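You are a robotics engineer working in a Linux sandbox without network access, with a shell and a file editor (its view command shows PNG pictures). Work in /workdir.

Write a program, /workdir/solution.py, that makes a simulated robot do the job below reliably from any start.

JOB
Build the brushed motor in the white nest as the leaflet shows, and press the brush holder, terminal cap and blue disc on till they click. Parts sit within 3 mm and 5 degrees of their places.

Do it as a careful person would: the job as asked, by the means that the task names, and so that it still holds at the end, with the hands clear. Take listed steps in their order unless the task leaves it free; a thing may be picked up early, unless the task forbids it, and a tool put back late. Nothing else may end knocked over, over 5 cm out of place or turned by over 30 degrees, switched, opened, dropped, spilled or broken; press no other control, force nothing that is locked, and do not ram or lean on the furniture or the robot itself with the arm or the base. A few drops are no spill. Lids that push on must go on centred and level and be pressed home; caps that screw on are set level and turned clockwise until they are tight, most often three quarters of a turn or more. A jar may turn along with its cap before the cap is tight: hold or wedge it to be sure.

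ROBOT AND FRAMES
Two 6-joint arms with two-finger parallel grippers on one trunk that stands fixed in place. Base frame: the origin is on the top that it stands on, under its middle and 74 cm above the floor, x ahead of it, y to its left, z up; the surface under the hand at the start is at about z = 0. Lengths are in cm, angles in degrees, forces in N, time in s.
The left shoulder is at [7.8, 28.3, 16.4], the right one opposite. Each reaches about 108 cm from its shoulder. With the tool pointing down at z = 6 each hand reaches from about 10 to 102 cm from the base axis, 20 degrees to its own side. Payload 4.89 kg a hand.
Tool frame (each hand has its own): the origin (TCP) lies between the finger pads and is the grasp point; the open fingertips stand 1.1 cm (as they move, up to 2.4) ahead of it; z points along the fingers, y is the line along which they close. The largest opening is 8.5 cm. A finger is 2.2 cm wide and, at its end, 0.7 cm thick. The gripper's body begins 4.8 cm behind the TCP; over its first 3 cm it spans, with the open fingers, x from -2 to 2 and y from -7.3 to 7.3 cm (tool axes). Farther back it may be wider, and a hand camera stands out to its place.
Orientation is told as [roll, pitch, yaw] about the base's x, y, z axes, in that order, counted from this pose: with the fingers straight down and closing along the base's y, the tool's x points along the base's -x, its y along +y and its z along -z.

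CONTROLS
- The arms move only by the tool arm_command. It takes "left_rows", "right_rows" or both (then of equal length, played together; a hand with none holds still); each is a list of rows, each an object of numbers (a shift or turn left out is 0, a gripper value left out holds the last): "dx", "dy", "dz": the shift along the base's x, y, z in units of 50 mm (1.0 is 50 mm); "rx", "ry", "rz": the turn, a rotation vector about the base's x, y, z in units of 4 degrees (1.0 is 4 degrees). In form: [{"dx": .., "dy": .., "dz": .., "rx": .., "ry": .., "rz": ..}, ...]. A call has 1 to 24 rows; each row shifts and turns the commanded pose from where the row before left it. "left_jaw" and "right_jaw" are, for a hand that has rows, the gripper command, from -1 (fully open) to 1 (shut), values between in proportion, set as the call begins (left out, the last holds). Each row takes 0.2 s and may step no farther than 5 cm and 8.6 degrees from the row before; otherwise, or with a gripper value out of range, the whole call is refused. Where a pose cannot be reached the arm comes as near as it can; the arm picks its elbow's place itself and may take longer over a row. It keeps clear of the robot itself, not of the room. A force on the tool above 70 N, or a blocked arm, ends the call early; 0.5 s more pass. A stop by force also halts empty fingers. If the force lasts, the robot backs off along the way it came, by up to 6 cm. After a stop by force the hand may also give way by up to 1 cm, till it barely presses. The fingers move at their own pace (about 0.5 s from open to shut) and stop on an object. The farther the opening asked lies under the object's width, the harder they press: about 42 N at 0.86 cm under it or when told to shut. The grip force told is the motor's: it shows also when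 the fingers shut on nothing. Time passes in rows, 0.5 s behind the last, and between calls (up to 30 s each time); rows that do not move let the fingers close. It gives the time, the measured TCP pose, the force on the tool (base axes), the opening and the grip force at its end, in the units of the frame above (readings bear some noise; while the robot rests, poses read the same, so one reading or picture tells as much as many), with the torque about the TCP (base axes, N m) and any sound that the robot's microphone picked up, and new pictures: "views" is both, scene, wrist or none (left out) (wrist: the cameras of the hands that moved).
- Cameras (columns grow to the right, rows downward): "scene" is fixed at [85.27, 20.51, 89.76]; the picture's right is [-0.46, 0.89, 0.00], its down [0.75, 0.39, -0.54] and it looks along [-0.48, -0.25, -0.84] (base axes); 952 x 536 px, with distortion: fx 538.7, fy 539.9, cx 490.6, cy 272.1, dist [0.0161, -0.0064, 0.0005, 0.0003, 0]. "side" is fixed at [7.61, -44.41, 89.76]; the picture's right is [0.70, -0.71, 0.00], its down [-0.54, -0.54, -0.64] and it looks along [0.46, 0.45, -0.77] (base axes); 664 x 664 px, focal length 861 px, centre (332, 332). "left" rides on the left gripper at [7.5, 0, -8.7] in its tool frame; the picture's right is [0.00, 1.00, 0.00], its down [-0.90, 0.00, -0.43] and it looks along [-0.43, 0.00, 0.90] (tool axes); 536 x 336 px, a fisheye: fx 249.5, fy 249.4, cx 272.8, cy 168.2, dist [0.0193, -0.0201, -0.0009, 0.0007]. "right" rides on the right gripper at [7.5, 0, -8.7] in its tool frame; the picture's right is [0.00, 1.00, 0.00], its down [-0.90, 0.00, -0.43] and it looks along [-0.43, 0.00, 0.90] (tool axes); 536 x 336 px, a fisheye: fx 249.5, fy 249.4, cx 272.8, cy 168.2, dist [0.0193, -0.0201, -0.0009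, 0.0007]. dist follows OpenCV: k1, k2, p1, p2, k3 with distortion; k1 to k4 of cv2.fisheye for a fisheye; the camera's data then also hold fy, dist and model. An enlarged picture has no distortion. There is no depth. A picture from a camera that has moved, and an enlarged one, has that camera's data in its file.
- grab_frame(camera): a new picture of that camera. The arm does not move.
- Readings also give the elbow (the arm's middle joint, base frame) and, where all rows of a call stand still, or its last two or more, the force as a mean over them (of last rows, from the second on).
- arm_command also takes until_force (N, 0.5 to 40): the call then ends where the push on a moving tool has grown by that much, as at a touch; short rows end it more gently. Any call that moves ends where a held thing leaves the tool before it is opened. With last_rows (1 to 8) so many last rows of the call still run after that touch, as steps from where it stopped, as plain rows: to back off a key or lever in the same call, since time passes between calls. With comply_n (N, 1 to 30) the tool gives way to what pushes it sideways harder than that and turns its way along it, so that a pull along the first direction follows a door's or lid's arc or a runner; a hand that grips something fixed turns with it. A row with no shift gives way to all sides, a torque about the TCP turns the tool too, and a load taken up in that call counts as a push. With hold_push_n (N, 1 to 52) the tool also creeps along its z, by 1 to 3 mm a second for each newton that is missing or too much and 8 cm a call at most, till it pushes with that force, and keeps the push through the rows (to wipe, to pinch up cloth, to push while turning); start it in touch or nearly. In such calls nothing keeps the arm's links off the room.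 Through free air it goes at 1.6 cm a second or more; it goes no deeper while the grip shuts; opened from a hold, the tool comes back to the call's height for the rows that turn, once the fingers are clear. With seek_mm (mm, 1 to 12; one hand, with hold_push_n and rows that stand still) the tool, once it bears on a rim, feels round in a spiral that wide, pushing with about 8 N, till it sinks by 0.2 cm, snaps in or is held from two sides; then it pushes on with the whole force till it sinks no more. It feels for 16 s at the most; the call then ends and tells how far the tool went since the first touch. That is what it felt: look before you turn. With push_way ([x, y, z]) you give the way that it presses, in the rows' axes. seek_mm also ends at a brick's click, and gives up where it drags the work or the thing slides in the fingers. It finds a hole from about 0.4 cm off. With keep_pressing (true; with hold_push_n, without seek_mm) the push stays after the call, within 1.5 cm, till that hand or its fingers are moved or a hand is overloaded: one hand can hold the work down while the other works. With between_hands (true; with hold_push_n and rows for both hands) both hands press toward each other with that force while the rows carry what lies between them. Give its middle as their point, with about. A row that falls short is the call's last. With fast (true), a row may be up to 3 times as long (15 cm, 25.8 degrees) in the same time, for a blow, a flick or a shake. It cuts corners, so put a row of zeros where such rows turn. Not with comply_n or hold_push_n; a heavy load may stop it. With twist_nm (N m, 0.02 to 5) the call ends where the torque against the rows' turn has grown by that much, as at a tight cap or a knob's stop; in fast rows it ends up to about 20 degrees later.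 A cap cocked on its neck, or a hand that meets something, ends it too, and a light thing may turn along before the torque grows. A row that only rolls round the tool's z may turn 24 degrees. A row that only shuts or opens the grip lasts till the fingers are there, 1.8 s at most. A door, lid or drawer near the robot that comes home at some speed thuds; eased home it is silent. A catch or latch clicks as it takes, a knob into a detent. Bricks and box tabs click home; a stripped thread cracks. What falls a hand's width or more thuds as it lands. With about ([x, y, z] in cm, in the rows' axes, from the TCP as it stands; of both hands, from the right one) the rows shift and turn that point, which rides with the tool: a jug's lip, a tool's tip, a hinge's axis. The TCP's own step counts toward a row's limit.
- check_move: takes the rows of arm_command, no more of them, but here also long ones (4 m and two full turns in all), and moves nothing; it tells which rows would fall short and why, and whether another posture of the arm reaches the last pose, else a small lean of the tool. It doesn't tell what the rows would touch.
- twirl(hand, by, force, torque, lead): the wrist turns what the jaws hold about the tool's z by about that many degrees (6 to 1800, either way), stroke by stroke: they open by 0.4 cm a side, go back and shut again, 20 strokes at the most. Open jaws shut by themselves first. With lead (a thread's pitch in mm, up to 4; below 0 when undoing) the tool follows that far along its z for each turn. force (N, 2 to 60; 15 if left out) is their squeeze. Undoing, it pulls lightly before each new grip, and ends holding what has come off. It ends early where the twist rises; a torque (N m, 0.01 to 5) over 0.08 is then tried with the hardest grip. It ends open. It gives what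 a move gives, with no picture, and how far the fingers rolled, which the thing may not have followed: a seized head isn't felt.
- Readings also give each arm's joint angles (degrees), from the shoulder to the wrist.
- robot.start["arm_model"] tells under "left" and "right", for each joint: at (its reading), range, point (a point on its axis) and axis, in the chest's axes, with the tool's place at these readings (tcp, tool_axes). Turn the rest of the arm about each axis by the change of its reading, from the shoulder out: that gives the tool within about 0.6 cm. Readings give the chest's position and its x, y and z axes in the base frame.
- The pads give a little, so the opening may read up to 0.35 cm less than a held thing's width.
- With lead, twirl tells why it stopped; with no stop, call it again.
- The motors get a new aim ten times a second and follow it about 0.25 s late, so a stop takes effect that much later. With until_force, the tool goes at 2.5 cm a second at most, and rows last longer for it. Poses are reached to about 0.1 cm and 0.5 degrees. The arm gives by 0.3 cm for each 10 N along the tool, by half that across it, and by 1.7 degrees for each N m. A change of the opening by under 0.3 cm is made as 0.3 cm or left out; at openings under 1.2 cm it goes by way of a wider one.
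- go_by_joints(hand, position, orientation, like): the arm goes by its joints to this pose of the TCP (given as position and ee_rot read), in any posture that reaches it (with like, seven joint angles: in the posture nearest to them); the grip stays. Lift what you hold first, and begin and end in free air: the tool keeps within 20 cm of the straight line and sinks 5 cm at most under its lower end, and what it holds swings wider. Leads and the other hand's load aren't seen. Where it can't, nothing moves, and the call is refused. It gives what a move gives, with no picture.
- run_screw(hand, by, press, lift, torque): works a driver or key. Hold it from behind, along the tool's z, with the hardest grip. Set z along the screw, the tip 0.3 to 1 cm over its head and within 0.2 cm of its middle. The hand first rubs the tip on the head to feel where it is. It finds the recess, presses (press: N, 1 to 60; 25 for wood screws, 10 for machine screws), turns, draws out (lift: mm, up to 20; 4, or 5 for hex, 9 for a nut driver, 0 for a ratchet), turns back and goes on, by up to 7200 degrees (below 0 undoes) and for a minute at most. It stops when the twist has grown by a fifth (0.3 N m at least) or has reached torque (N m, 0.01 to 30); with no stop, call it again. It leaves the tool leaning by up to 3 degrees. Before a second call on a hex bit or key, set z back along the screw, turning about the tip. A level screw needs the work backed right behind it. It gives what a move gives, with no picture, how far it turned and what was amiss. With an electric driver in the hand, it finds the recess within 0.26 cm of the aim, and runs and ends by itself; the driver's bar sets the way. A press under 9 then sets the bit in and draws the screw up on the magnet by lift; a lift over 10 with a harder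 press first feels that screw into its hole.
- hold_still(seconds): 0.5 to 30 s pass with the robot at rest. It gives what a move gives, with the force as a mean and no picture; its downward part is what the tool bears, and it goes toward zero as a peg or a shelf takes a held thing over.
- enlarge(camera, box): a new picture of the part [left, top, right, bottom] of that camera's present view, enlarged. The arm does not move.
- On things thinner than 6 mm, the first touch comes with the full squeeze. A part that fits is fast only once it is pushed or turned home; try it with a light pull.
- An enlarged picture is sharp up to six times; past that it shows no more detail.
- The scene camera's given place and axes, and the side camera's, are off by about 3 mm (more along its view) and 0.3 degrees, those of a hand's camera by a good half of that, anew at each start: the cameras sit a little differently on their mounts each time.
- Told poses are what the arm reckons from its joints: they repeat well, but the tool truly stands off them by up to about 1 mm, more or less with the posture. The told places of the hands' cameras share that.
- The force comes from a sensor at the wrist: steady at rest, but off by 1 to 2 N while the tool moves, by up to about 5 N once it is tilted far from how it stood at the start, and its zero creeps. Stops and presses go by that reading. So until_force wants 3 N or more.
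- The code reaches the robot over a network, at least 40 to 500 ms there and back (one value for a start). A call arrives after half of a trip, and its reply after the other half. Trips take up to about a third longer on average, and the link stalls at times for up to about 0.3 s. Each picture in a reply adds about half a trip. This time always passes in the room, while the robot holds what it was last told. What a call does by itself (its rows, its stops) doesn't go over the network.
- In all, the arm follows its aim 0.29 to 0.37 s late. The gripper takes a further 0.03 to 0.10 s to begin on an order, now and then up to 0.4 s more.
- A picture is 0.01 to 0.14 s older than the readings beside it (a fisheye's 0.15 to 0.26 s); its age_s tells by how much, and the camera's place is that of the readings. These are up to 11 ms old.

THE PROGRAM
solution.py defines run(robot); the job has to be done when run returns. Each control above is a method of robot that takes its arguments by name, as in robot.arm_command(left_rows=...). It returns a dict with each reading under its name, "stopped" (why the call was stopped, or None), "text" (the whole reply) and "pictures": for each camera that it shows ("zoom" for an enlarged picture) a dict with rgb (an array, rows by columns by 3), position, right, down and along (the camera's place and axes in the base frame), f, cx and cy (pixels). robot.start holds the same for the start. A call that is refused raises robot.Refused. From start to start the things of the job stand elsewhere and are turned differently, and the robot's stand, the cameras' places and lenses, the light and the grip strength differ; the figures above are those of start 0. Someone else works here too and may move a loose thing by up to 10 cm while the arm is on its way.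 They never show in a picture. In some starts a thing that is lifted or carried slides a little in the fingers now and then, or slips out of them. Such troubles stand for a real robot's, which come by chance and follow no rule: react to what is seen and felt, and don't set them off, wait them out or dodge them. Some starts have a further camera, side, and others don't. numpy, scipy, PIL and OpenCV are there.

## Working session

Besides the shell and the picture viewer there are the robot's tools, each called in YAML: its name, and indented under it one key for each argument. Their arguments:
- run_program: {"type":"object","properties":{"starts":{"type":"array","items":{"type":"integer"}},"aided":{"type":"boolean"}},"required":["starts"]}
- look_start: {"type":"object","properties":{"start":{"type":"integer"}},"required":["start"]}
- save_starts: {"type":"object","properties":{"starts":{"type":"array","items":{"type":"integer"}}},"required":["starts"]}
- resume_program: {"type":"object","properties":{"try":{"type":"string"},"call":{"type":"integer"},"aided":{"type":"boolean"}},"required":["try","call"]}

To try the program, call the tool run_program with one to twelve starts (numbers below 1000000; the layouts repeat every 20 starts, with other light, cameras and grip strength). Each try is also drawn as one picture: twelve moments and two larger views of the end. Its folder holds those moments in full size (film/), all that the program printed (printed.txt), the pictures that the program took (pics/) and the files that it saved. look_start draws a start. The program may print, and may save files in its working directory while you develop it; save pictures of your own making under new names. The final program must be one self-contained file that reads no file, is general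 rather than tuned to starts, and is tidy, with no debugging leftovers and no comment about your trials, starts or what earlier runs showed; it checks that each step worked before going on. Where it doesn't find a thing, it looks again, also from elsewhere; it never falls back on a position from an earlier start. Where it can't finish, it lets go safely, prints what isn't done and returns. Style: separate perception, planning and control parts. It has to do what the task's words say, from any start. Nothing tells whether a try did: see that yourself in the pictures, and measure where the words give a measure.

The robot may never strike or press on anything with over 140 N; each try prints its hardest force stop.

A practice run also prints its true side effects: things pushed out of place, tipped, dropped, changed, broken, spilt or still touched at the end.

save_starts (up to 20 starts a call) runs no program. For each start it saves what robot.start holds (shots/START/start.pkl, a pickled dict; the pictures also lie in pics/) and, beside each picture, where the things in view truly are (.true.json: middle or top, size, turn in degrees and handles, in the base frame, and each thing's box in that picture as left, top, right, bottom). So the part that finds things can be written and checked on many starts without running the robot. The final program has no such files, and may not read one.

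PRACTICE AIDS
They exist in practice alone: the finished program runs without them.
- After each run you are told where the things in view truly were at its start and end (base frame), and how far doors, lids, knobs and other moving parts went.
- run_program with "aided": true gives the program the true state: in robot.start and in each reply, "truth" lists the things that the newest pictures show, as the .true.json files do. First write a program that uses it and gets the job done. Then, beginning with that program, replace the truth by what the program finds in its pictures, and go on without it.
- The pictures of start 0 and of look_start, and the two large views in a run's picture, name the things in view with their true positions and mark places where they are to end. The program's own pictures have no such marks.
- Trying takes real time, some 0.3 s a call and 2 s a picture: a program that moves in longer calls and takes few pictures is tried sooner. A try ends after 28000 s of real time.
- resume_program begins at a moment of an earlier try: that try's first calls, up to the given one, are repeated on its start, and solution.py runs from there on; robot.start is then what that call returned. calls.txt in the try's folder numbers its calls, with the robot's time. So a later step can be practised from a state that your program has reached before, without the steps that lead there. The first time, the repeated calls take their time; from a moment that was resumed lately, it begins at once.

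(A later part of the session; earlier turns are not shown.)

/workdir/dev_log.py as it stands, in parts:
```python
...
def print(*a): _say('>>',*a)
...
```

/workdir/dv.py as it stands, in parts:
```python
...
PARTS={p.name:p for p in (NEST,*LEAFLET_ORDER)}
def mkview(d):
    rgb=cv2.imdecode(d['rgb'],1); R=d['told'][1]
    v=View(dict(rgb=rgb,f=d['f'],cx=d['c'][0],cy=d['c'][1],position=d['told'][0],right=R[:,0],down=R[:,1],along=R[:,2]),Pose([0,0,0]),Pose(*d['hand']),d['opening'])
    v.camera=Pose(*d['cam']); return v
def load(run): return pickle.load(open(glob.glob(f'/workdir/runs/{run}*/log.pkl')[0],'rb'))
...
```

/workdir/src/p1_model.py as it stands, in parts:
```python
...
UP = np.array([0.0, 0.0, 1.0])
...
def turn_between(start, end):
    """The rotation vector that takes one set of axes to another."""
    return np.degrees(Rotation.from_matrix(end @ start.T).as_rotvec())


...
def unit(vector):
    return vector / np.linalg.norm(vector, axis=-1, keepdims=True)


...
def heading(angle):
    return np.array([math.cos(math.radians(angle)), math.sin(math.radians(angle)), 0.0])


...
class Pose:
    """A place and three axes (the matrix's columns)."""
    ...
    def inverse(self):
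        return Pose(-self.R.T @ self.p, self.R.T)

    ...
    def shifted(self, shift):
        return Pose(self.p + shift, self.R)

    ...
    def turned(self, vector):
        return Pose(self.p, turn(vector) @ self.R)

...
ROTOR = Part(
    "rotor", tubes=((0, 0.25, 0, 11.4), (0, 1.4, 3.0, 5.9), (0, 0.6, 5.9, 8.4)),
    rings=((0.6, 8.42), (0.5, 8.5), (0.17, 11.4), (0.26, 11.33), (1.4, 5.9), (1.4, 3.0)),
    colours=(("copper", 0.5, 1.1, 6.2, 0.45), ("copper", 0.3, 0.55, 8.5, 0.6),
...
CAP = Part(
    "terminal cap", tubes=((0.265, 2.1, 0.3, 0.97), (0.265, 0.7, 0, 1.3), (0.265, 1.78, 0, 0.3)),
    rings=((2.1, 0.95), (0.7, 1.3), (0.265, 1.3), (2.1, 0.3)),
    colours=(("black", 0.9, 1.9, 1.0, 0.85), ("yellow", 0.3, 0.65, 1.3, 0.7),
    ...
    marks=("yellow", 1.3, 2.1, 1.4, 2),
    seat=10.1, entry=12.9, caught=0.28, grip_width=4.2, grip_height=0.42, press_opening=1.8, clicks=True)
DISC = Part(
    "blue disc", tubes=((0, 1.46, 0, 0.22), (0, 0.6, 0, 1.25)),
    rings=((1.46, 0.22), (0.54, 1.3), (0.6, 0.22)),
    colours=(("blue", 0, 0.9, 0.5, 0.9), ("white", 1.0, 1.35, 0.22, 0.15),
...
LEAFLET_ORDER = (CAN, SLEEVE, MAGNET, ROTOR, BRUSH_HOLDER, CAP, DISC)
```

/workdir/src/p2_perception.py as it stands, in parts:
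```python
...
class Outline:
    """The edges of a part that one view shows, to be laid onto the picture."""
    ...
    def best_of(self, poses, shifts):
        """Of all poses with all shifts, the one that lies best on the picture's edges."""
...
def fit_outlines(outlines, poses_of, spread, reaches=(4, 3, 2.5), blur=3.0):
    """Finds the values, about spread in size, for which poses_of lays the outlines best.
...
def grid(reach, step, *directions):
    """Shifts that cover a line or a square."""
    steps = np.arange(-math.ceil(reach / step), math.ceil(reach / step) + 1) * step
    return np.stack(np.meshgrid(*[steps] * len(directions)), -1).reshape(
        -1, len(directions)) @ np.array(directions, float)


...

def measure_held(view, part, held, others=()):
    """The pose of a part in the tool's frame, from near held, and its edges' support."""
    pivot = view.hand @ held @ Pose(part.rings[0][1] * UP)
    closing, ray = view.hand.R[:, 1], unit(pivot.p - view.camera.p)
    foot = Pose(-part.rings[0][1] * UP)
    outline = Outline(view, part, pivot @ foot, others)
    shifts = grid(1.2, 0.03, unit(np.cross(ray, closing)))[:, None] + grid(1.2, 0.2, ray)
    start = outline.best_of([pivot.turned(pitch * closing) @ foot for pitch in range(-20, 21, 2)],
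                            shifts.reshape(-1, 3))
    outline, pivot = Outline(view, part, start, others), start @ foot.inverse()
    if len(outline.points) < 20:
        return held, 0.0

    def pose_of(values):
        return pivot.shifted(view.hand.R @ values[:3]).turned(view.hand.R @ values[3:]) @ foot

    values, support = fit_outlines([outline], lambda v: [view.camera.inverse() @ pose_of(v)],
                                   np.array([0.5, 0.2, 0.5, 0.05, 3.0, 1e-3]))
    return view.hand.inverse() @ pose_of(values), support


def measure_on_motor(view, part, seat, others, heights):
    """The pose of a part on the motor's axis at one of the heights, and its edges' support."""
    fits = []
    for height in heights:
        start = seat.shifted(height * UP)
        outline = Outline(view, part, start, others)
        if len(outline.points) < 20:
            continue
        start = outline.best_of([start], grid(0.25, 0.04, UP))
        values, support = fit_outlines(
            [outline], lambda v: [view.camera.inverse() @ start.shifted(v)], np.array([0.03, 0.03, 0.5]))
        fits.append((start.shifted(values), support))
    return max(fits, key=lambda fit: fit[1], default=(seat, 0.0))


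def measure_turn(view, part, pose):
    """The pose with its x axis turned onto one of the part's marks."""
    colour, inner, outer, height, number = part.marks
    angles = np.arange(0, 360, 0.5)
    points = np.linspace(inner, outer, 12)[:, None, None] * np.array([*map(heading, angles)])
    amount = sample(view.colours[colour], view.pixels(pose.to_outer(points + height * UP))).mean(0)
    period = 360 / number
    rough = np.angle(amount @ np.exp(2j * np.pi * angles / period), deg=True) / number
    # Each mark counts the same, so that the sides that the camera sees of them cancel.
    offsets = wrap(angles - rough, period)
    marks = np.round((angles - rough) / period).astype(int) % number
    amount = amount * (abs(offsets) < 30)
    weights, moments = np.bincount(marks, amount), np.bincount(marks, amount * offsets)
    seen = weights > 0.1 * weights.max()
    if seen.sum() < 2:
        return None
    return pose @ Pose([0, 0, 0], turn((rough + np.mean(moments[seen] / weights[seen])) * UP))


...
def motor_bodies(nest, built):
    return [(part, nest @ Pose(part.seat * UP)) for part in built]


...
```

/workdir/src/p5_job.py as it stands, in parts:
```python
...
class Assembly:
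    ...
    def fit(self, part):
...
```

```bash
cd /workdir && ls runs; ls runs/013_start0; cat runs/013_start2/log.txt; cat runs/013_start2/printed.txt | tail -30
```

```text
002_start12
003_start0
004_start0
005_start0
006_start0
007_start0
008_start3
009_start20
009_start21
009_start22
009_start23
009_start24
009_start25
009_start26
009_start27
009_start28
009_start29
009_start30
009_start31
010_start0
011_start0
012_start0
013_start0
013_start1
013_start2
014_start1
015_start1
calls.txt
film
film.png
log.pkl
log.txt
pics
printed.txt
solution.py
#0 wide [42 -18 34]
#1 wide [42 18 34]
#2 wide [22 20 34]
#3 wide [24 -14 34]
#4 cal 6 ('[0.08 -0.01 0.32]', '[-0.05 -0.17 0.03]', '[17.08 4.96 0.00]', 89.97, 0.02)
#5 standing can [20.35 18.93 0.00] d [-0.04 -0.03 0.00] rot [0.0 0.0 -0.0] sup 0.97 like 1.00
#6 standing can [20.35 18.90 0.00] d [-0.00 -0.03 0.00] rot [0.0 0.0 0.0] sup 0.98 like 0.99
   t67 r [20.33 18.91 5.75] yaw 75 o 5.72 F [0.7 0.4 0.4] {'until_force': 5} 
   t69 r [20.33 18.91 5.76] yaw 75 o 4.2 F [0.6 0.2 1.0]  
#7 standing can [20.39 18.90 0.00] d [0.04 -0.00 0.00] rot [0.0 0.0 0.0] sup 0.94 like 0.68
#8 held can [-0.10 -0.02 5.73] d [-0.01 -0.00 0.00] rot [0.0 -0.1 0.0] sup 0.90 
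>>    off [0.02 0.02 0.  ] [ 0.3  0.2 -0. ]
   t79 r [16.99 4.95 8.95] yaw 60 o 4.2 F [0.4 0.2 1.5] {'until_force': 8} stopped in row 8 (right hand): the force on the tool changed by as much as was asked; the 
>> can lowered 0.02
#9 on_motor can [17.08 4.94 3.21] d [0.00 -0.02 0.01] rot [0.0 0.0 0.0] sup 0.91 
>> can inspect 0.01 clicks 0
#10 standing flux sleeve [10.75 14.86 0.00] d [0.17 0.13 0.00] rot [0.0 0.0 -0.0] sup 0.82 like 0.99
#11 standing flux sleeve [10.71 14.85 0.00] d [-0.03 -0.01 0.00] rot [0.0 0.0 -0.0] sup 0.86 like 0.99
   t94 r [10.68 14.89 2.87] yaw 75 o 6.2 F [0.2 0.3 0.3] {'until_force': 5} 
   t96 r [10.68 14.89 2.89] yaw 75 o 4.64 F [0.0 0.4 0.4]  
#12 standing flux sleeve [10.70 14.86 0.00] d [-0.02 0.01 0.00] rot [0.0 0.0 -0.0] sup 0.85 like 0.99
#13 held flux sleeve [-0.06 -0.02 2.88] d [-0.00 0.00 -0.00] rot [0.0 -0.1 0.0] sup 0.70 
>>    off [-0.01  0.04 -0.  ] [-0.   0.1 -0. ]
   t109 r [17.07 4.99 7.28] yaw 60 o 4.64 F [0.6 0.6 0.7] {'until_force': 8} stopped in row 23 (right hand): the force on the tool changed by as much as was asked; the
>> flux sleeve lowered -0.0
#14 on_motor flux sleeve [17.11 4.97 4.33] d [0.03 0.00 -0.07] rot [0.0 0.0 0.0] sup 0.85 
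>> flux sleeve inspect -0.07 clicks 0
#15 standing magnet ring [25.84 31.55 0.00] d [0.10 -0.05 0.00] rot [0.0 0.0 0.0] sup 0.89 like 1.00
#16 standing magnet ring [25.78 31.55 0.00] d [-0.06 -0.00 0.00] rot [0.0 0.0 0.0] sup 0.87 like 0.99
   t124 r [25.83 31.53 4.79] yaw 60 o 5.32 F [0.4 0.3 0.6] {'until_force': 5} 
   t126 r [25.84 31.53 4.80] yaw 60 o 3.8 F [0.8 0.2 0.6]  
#17 standing magnet ring [25.86 31.50 0.00] d [0.08 -0.05 0.00] rot [0.0 0.0 -0.0] sup 0.81 like 0.98
#18 held magnet ring [-0.07 -0.04 4.75] d [0.00 -0.00 -0.02] rot [0.0 -0.2 0.0] sup 0.81 
>>    off [0.09 0.03 0.03] [-0.2  0.1  0. ]
   t139 r [17.11 4.98 11.49] yaw 60 o 3.8 F [-0.7 1.0 1.3] {'until_force': 8} stopped in row 14 (right hand): the force on the tool changed by as much as was asked; the
>> magnet ring lowered 2.54
#19 on_motor magnet ring [17.05 4.98 4.25] d [-0.02 0.01 0.05] rot [0.0 0.0 0.0] sup 0.70 
>> magnet ring inspect 0.05 clicks 0
#20 standing rotor [22.09 -9.02 0.60] d [0.28 -0.01 0.00] rot [0.0 0.0 0.0] sup 0.74 like 0.98
#21 standing rotor [22.06 -9.04 0.60] d [-0.04 -0.02 0.00] rot [0.0 0.0 -0.0] sup 0.66 like 0.98
   t154 r [22.04 -9.01 10.87] yaw 45 o 2.72 F [0.3 0.7 0.7] {'until_force': 5} 
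   t155 r [22.04 -9.02 10.87] yaw 45 o 1.2 F [-0.2 0.3 0.8]  
#22 standing rotor [22.06 -9.09 0.60] d [0.01 -0.06 0.00] rot [0.0 0.0 -0.0] sup 0.46 like 0.96
#23 held rotor [-0.21 -0.01 9.90] d [-0.09 0.01 -0.33] rot [-0.0 -2.1 0.0] sup 0.55 
>>    off [ 0.04  0.07 -0.03] [-0.1  0.2  0.1]
   t168 r [17.17 5.18 11.80] yaw 60 o 1.2 F [0.5 0.0 1.6] {'until_force': 8} stopped in row 23 (right hand): the force on the tool changed by as much as was asked; the
>> rotor lowered 0.4
#24 on_motor rotor [17.08 4.95 1.49] d [0.00 -0.01 -0.01] rot [0.0 0.0 0.0] sup 0.72 
>> rotor inspect -0.01 clicks 0
#25 standing brush holder [27.63 -1.91 0.00] d [0.17 0.13 0.00] rot [0.0 0.0 0.0] sup 0.90 like 0.97
   turn 37.3
#26 standing brush holder [27.62 -1.91 0.00] d [-0.01 -0.00 0.00] rot [0.0 0.0 0.0] sup 0.92 like 0.97
   turn 37.2
   t182 r [27.57 -1.90 2.78] yaw 37 o 5.76 F [0.2 0.7 0.4] {'until_force': 5} 
   t184 r [27.57 -1.91 2.81] yaw 37 o 4.2 F [-0.1 0.0 3.1]  
#27 standing brush holder [27.61 -1.92 0.00] d [-0.01 -0.01 0.00] rot [0.0 0.0 0.0] sup 0.92 like 0.96
   turn 37.1
#28 held brush holder [-0.10 -0.02 2.76] d [0.01 -0.00 -0.01] rot [0.0 -0.0 0.0] sup 0.88 
>>    off [ 0.03  0.02 -0.05] [-0.3  0.  -0. ]
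   t198 r [17.08 4.99 11.74] yaw -270 o 4.2 F [-0.6 0.3 1.1] {'until_force': 8} stopped in row 20 (right hand): the force on the tool changed by as much as was asked; the
>> brush holder lowered 0.18
   t200 r [17.09 5.00 11.72] yaw -270 o 4.2 F [-2.4 -3.3 16.2] {'hold_push_n': 15} 
   t202 r [17.09 4.99 11.71] yaw -270 o 4.2 F [-4.1 -2.8 25.7] {'hold_push_n': 25} 
   t203 r [17.03 4.98 11.61] yaw -270 o 4.2 F [-1.6 -5.0 35.8] {'hold_push_n': 35}  heard: snap
#29 on_motor brush holder [17.06 4.92 8.79] d [-0.02 -0.05 -0.01] rot [0.0 0.0 0.0] sup 0.87 
>> brush holder inspect -0.01 clicks 1
#30 standing terminal cap [22.65 -19.09 0.00] d [0.12 0.04 0.00] rot [0.0 0.0 0.0] sup 0.95 like 1.00
   turn -226.3
#31 standing terminal cap [22.65 -19.06 0.00] d [-0.00 0.03 0.00] rot [0.0 0.0 0.0] sup 0.89 like 1.00
   turn -226.2
   t223 r [22.66 -19.08 2.63] yaw -46 o 5.76 F [0.2 0.5 0.4] {'until_force': 5} 
   t225 r [22.65 -19.09 2.63] yaw -47 o 4.2 F [-0.2 0.8 0.1]  
#32 standing terminal cap [22.68 -19.06 0.00] d [0.04 0.00 0.00] rot [0.0 0.0 0.0] sup 0.87 like 0.99
   turn -226.2
#33 held terminal cap [0.05 -0.02 2.55] d [0.04 0.00 -0.06] rot [0.0 0.3 -0.0] sup 0.96 
>>    off [-0.01  0.06 -0.06] [ 0.2  0.3 -0.4]
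   t240 r [17.02 5.07 12.85] yaw -270 o 4.2 F [-0.4 -0.1 1.6] {'until_force': 8} stopped in row 15 (right hand): the force on the tool changed by as much as was asked; the
>> terminal cap lowered 0.2
   t242 r [17.05 5.07 12.74] yaw -270 o 4.2 F [-3.8 -3.1 14.1] {'hold_push_n': 15}  heard: snap
#34 on_motor terminal cap [17.08 4.94 10.10] d [0.01 -0.03 -0.00] rot [0.0 0.0 0.0] sup 0.89 
>> terminal cap inspect -0.0 clicks 1
#35 standing blue disc [14.32 -5.10 0.00] d [0.17 -0.04 0.00] rot [0.0 0.0 -0.0] sup 0.88 like 0.98
   turn -264.8
#36 standing blue disc [14.31 -5.11 0.00] d [-0.01 -0.01 0.00] rot [0.0 0.0 -0.0] sup 0.81 like 0.97
   turn -264.8
   t258 r [14.28 -5.17 2.86] yaw 60 o 2.76 F [0.1 -0.3 0.4] {'until_force': 5} 
   t259 r [14.28 -5.17 2.87] yaw 60 o 1.16 F [0.0 0.0 0.6]  
#37 standing blue disc [14.35 -5.10 0.00] d [0.04 0.00 0.00] rot [0.0 0.0 0.0] sup 0.82 like 0.87
   turn -264.7
#38 held blue disc [-0.11 -0.02 2.81] d [0.04 0.01 -0.04] rot [-0.0 0.6 0.0] sup 0.80 
>>    off [ 0.01 -0.    0.04] [ 0.5  0.1 -0. ]
   t269 r [17.04 4.90 14.88] yaw 54 o 1.16 F [0.6 0.8 1.2] {'until_force': 8} stopped in row 8 (right hand): the force on the tool changed by as much as was asked; the 
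>> blue disc lowered 0.17
   t271 r [17.05 4.95 14.86] yaw 54 o 1.16 F [-0.9 -1.4 15.3] {'hold_push_n': 15} 
   t273 r [17.04 4.95 14.84] yaw 54 o 1.16 F [-0.8 -1.5 24.8] {'hold_push_n': 25} 
   t275 r [17.04 4.96 14.75] yaw 54 o 1.16 F [-2.3 -5.4 35.5] {'hold_push_n': 35}  heard: snap
#39 on_motor blue disc [17.07 4.96 11.79] d [-0.01 -0.01 -0.11] rot [0.0 0.0 0.0] sup 0.63 
>> blue disc inspect -0.11 clicks 1
real 760
```

```bash
cd /workdir && cat runs/013_start2/calls.txt | cut -c1-150 | head -60; wc -l runs/013_start2/calls.txt; nproc; free -g; cat dev_x.py
```

```text
1 5.6 s arm_command
2 7.7 s arm_command
3 7.8 s check_move
4 9.9 s arm_command
5 9.9 s enlarge
6 12.2 s check_move
7 15.3 s arm_command
8 15.4 s enlarge
9 17.4 s check_move
10 19.7 s arm_command
11 19.8 s enlarge
12 22.0 s check_move
13 24.9 s arm_command
14 25.0 s enlarge
15 27.4 s check_move
16 32.2 s arm_command
17 32.2 s enlarge
18 32.4 s check_move
19 35.9 s arm_command
20 36.0 s enlarge
21 36.2 s check_move
22 39.5 s arm_command
23 39.6 s enlarge
24 39.8 s check_move
25 43.3 s arm_command
26 43.4 s enlarge
27 43.5 s check_move
28 47.0 s arm_command
29 47.1 s enlarge
30 47.3 s check_move
31 50.6 s arm_command
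32 50.7 s enlarge
33 52.5 s check_move
34 57.6 s arm_command
35 57.7 s enlarge
36 58.0 s check_move
37 59.4 s arm_command
38 61.1 s arm_command
39 61.1 s enlarge
40 62.2 s arm_command
41 63.1 s arm_command
42 64.0 s arm_command
43 67.3 s arm_command
44 69.1 s arm_command
45 69.2 s enlarge
46 69.4 s check_move
47 72.2 s arm_command
48 72.2 s enlarge
49 73.9 s arm_command
50 74.8 s arm_command
51 75.7 s arm_command
52 76.6 s arm_command
53 79.0 s arm_command
54 80.2 s arm_command
55 82.1 s arm_command
56 82.2 s enlarge
57 82.5 s check_move
58 84.2 s arm_command
59 84.3 s enlarge
60 84.7 s check_move
214 runs/013_start2/calls.txt
2
               total        used        free      shared  buff/cache   available
Mem:               3           0           3           0           0           3
Swap:              0           0           0
def run(robot):
    np.set_printoptions(precision=3,suppress=True,linewidth=200)
    L,R=Arm(robot,'left'),Arm(robot,'right'); rng=np.random.default_rng(0)
    L.follow(arc_path(L,140,52),4.8,rest_between=False); R.follow([R.aim.at_height(36)]); R.follow([Pose([22,15,36],tool_axes(0))]); R.follow([Pose([22,15,22],tool_axes(0))])
    cot=Pose([7.5,0,-8.75],R.camera_on_tool.R); cmd=np.zeros(3); D=[]; E=[]
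    def mv(d,**o):
        nonlocal cmd
        cmd=cmd+d; n=max(1,math.ceil(np.linalg.norm(d)/(.25 if o else 3))); R.command([row(np.array(d)/n)]*n+([] if o else [row()]),**o)
        h=camera_pose(robot.enlarge(camera='right',box=[200,100,240,140])['pictures']['zoom'])@cot.inverse()
        D.append(R.pose.p-h.p); E.append([*(h.p-cmd-[22,15,22]),*turn_between(tool_axes(0),h.R)]); print(np.round(d,2),np.array(E[-1]),D[-1])
    for d in ([0,0,0],[5,0,0],[-5,0,0],[0,5,0],[0,-5,0],[0,0,-1],[0,.03,0],[0,.03,0],[0,.03,0],[0,.03,0],[.03,0,0],[.03,0,0],[.03,0,0],[-.05,-.05,0],[-.05,-.05,-.3],[0,0,3]): mv(np.array(d,float))
    mv(np.array([0,0,-2.]),until_force=8); mv(np.array([0,0,-2.]),until_force=8)
    print(np.mean(D,0),np.std(D,0))
```

```bash
cd /workdir && python3 - <<'P'
import re
def sub(f,a,b):
    s=open(f).read(); assert s.count(a)==1,(f,a,s.count(a)); open(f,'w').write(s.replace(a,b))
f='src/p1_model.py'
sub(f,'''(0, 1.4, 3.0, 5.9), (0, 0.6, 5.9, 8.4)),
    rings=((0.6, 8.42), (0.5, 8.5), (0.17, 11.4), (0.26, 11.33), (1.4, 5.9), (1.4, 3.0)),''','''(0, 1.4, 3.25, 5.9), (0, 0.58, 5.9, 8.4)),
    rings=((0.59, 8.38), (0.5, 8.52), (0.18, 11.42), (0.25, 11.33), (1.4, 5.9), (1.4, 3.23)),''')
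sub(f,'''tubes=((0.265, 2.1, 0.3, 0.97), (0.265, 0.7, 0, 1.3), (0.265, 1.78, 0, 0.3)),
    rings=((2.1, 0.95), (0.7, 1.3), (0.265, 1.3), (2.1, 0.3)),''','''tubes=((0.265, 2.1, 0.2, 0.97), (0.265, 0.7, 0, 1.3), (0.265, 1.78, 0, 0.2)),
    rings=((2.1, 0.95), (0.7, 1.3), (0.265, 1.3), (2.1, 0.2)),''')
sub(f,'grip_height=0.42','grip_height=0.38')
sub(f,'''tubes=((0, 1.46, 0, 0.22), (0, 0.6, 0, 1.25)),
    rings=((1.46, 0.22), (0.54, 1.3), (0.6, 0.22)),''','''tubes=((0, 1.45, 0, 0.21), (0, 0.6, 0, 1.25)),
    rings=((1.45, 0.21), (1.45, 0), (0.96, 0.21), (0.6, 1.24), (0.54, 1.3), (0.6, 0.21)),''')
f='src/p2_perception.py'
s=open(f).read()
a=s.index('def measure_held'); b=s.index('def measure_turn')
s=s[:a]+'''def measure_held(view, part, held):
    """The pose of a part in the tool's frame, from near held, and its edges' support."""
    foot = Pose(-part.rings[0][1] * UP)

    def refine(start):
        outline, pivot = Outline(view, part, start), start @ foot.inverse()
        if len(outline.points) < 20:
            return held, 0.0

        def pose_of(values):
            return pivot.shifted(view.hand.R @ values[:3]).turned(view.hand.R @ values[3:]) @ foot

        values, support = fit_outlines([outline], lambda v: [view.camera.inverse() @ pose_of(v)],
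                                       np.array([0.3, 0.2, 0.3, 0.05, 2.0, 1e-3]))
        return view.hand.inverse() @ pose_of(values), support

    # Between the pads the part can only slide in their plane and swing about the closing line.
    top = view.hand @ held @ foot.inverse()
    closing, ray = view.hand.R[:, 1], unit(top.p - view.camera.p)
    shifts = grid(1.2, 0.03, unit(np.cross(ray, closing)))[:, None] + grid(1.2, 0.2, ray)
    swung = [top.turned(pitch * closing) @ foot for pitch in range(-20, 21, 2)]
    unmoved = refine(top @ foot)
    if unmoved[1] == 0:
        return unmoved
    moved = refine(Outline(view, part, top @ foot).best_of(swung, shifts.reshape(-1, 3)))
    return moved if moved[1] > unmoved[1] + 0.08 else unmoved


def measure_on_motor(view, part, seat, others, heights):
    """The pose of a part near the motor's axis at one of the heights, and its edges' support."""
    fits = []
    for height in heights:
        start = seat.shifted(height * UP)
        outline = Outline(view, part, start, others)
        if len(outline.points) < 20:
            continue
        shifts = grid(0.12, 0.04, heading(0), heading(90))[:, None] + grid(0.15, 0.05, UP)
        start = outline.best_of([start], shifts.reshape(-1, 3))
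        values, support = fit_outlines([outline], lambda v: [view.camera.inverse() @ start.shifted(v)],
                                       np.array([0.1, 0.1, 0.2]))
        fits.append((start.shifted(values), support))
    return max(fits, key=lambda fit: fit[1], default=(seat, 0.0))


'''+s[b:]
open(f,'w').write(s)
P
cat > t3.py <<'P'
from dv import *
import sys,time
for run in sys.argv[1:]:
    L=load(run); print(run)
    for i,e in enumerate(L):
        if e['kind']=='measure_held':
            v=mkview(e['view']); part=PARTS[e['part']]; g=Pose(*e['guess']); t=time.time()
            p,s=measure_held(v,part,g); print(' held',part.name,p.p-g.p,turn_between(g.R,p.R).round(1),round(s,2),round(time.time()-t,2))
        if e['kind']=='measure_on_motor':
            v=mkview(e['view']); part=PARTS[e['part']]; g=Pose(*e['guess']); k=LEAFLET_ORDER.index(part); nest=g@Pose(-part.seat*UP)
            p,s=measure_on_motor(v,part,g,motor_bodies(nest,LEAFLET_ORDER[:k]),[0]); o=f' motor {part.name} {p.p-g.p} {s:.2f}'
            if k<6:
                q=LEAFLET_ORDER[k+1]; g2=nest@Pose(q.seat*UP)
                for hs in ([0],np.arange(.3,q.entry-q.seat,.3)):
                    p,s=measure_on_motor(v,q,g2,motor_bodies(nest,LEAFLET_ORDER[:k+1]),hs); o+=f' | neg {p.p[2]-g2.p[2]:.2f} {s:.2f}'
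            print(o)
P
python3 t3.py 013_start0 013_start1 013_start2
```

```text
013_start0
 held can [-0.01   0.004 -0.012] [ 0.  -0.2  0. ] 0.95 0.33
 motor can [ 0.061  0.038 -0.062] 0.89 | neg 0.16 0.28 | neg 0.45 0.31
 held flux sleeve [-0.024  0.002  0.044] [-0.  0.  0.] 0.79 0.62
 motor flux sleeve [ 0.07   0.082 -0.17 ] 0.94 | neg -0.03 0.22 | neg 2.00 0.31
 held magnet ring [-0.02   0.002  0.008] [-0.  -0.2  0. ] 0.8 0.75
 motor magnet ring [0.01  0.044 0.052] 0.75 | neg 0.18 0.33 | neg 7.36 0.30
 held rotor [-0.007  0.006 -0.107] [-0.  -0.5 -0. ] 0.69 0.39
 motor rotor [0.046 0.032 0.01 ] 0.64 | neg -0.02 0.30 | neg 0.44 0.33
 held brush holder [-0.001 -0.     0.004] [ 0.   0.1 -0. ] 0.9 0.35
 motor brush holder [0.01  0.015 0.014] 0.90 | neg 0.10 0.28 | neg 0.13 0.28
 held terminal cap [-0.033 -0.001  0.04 ] [ 0.  -0.2  0. ] 0.91 0.34
 motor terminal cap [-0.037  0.053 -0.035] 0.94 | neg 0.16 0.23 | neg 0.62 0.22
 held blue disc [-0.002  0.004  0.013] [0.  0.2 0. ] 0.78 0.3
 motor blue disc [-0.006  0.03   0.108] 0.70
013_start1
 held can [ 0.008 -0.006 -0.02 ] [-0.  -0.1  0. ] 0.93 0.32
 motor can [-0.037  0.004 -0.007] 0.93 | neg 0.06 0.38 | neg 0.18 0.34
 held flux sleeve [-0.03   0.001  0.051] [ 0. -0. -0.] 0.82 0.5
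 motor flux sleeve [-0.063  0.015 -0.128] 0.78 | neg -0.15 0.19 | neg 1.91 0.26
 held magnet ring [-0.018 -0.003  0.016] [ 0.  -0.2  0. ] 0.85 0.62
 motor magnet ring [ 0.023 -0.069  0.065] 0.76 | neg -0.19 0.25 | neg 7.30 0.29
 motor magnet ring [ 0.023 -0.069  0.065] 0.76 | neg -0.19 0.25 | neg 7.30 0.29
 held rotor [-0.02  -0.001 -0.048] [-0.  -0.4 -0. ] 0.57 0.37
 motor rotor [-0.084 -0.004  0.086] 0.66 | neg -0.20 0.29 | neg 0.12 0.32
 motor rotor [-0.084 -0.004  0.086] 0.66 | neg -0.20 0.29 | neg 0.12 0.32
 held brush holder [ 0.003 -0.005  0.006] [-0.   0.2  0. ] 0.89 0.42
 motor brush holder [-0.015 -0.023  0.03 ] 0.90 | neg 0.09 0.30 | neg 0.45 0.30
 held terminal cap [-0.023 -0.003  0.026] [ 0.  -0.3  0. ] 0.95 0.38
 motor terminal cap [-0.009  0.007 -0.023] 0.90 | neg 0.14 0.12 | neg 0.53 0.15
 held blue disc [ 0.009 -0.002 -0.004] [-0.   0.2  0. ] 0.79 0.26
 motor blue disc [0.063 0.12  0.198] 0.23
 motor blue disc [0.063 0.12  0.198] 0.23
013_start2
 held can [-0.006 -0.003  0.003] [ 0.  -0.1  0. ] 0.9 0.31
 motor can [ 0.002 -0.03   0.024] 0.92 | neg 0.05 0.32 | neg 1.08 0.39
 held flux sleeve [-0.003  0.004 -0.004] [ 0. -0.  0.] 0.69 0.6
 motor flux sleeve [ 0.043  0.015 -0.129] 0.89 | neg 0.10 0.21 | neg 1.75 0.27
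 held magnet ring [ 0.004 -0.002 -0.018] [ 0.  -0.2  0. ] 0.81 0.55
 motor magnet ring [-0.03   0.008  0.063] 0.69 | neg -0.01 0.32 | neg 6.11 0.32
 held rotor [-0.02   0.001 -0.049] [-0.  -0.4 -0. ] 0.69 0.32
 motor rotor [ 0.005 -0.009 -0.033] 0.69 | neg -0.17 0.30 | neg 0.10 0.34
 held brush holder [ 0.008 -0.003 -0.011] [ 0. -0.  0.] 0.88 0.39
 motor brush holder [-0.022 -0.064  0.015] 0.90 | neg 0.16 0.29 | neg 0.16 0.29
 held terminal cap [-0.012  0.001  0.004] [ 0.  -0.2 -0. ] 0.91 0.34
 motor terminal cap [ 0.008 -0.011 -0.019] 0.91 | neg 0.20 0.25 | neg 0.48 0.24
 held blue disc [ 0.027  0.005 -0.035] [-0.   0.1  0. ] 0.83 0.21
 motor blue disc [-0.044 -0.059  0.01 ] 0.70
```

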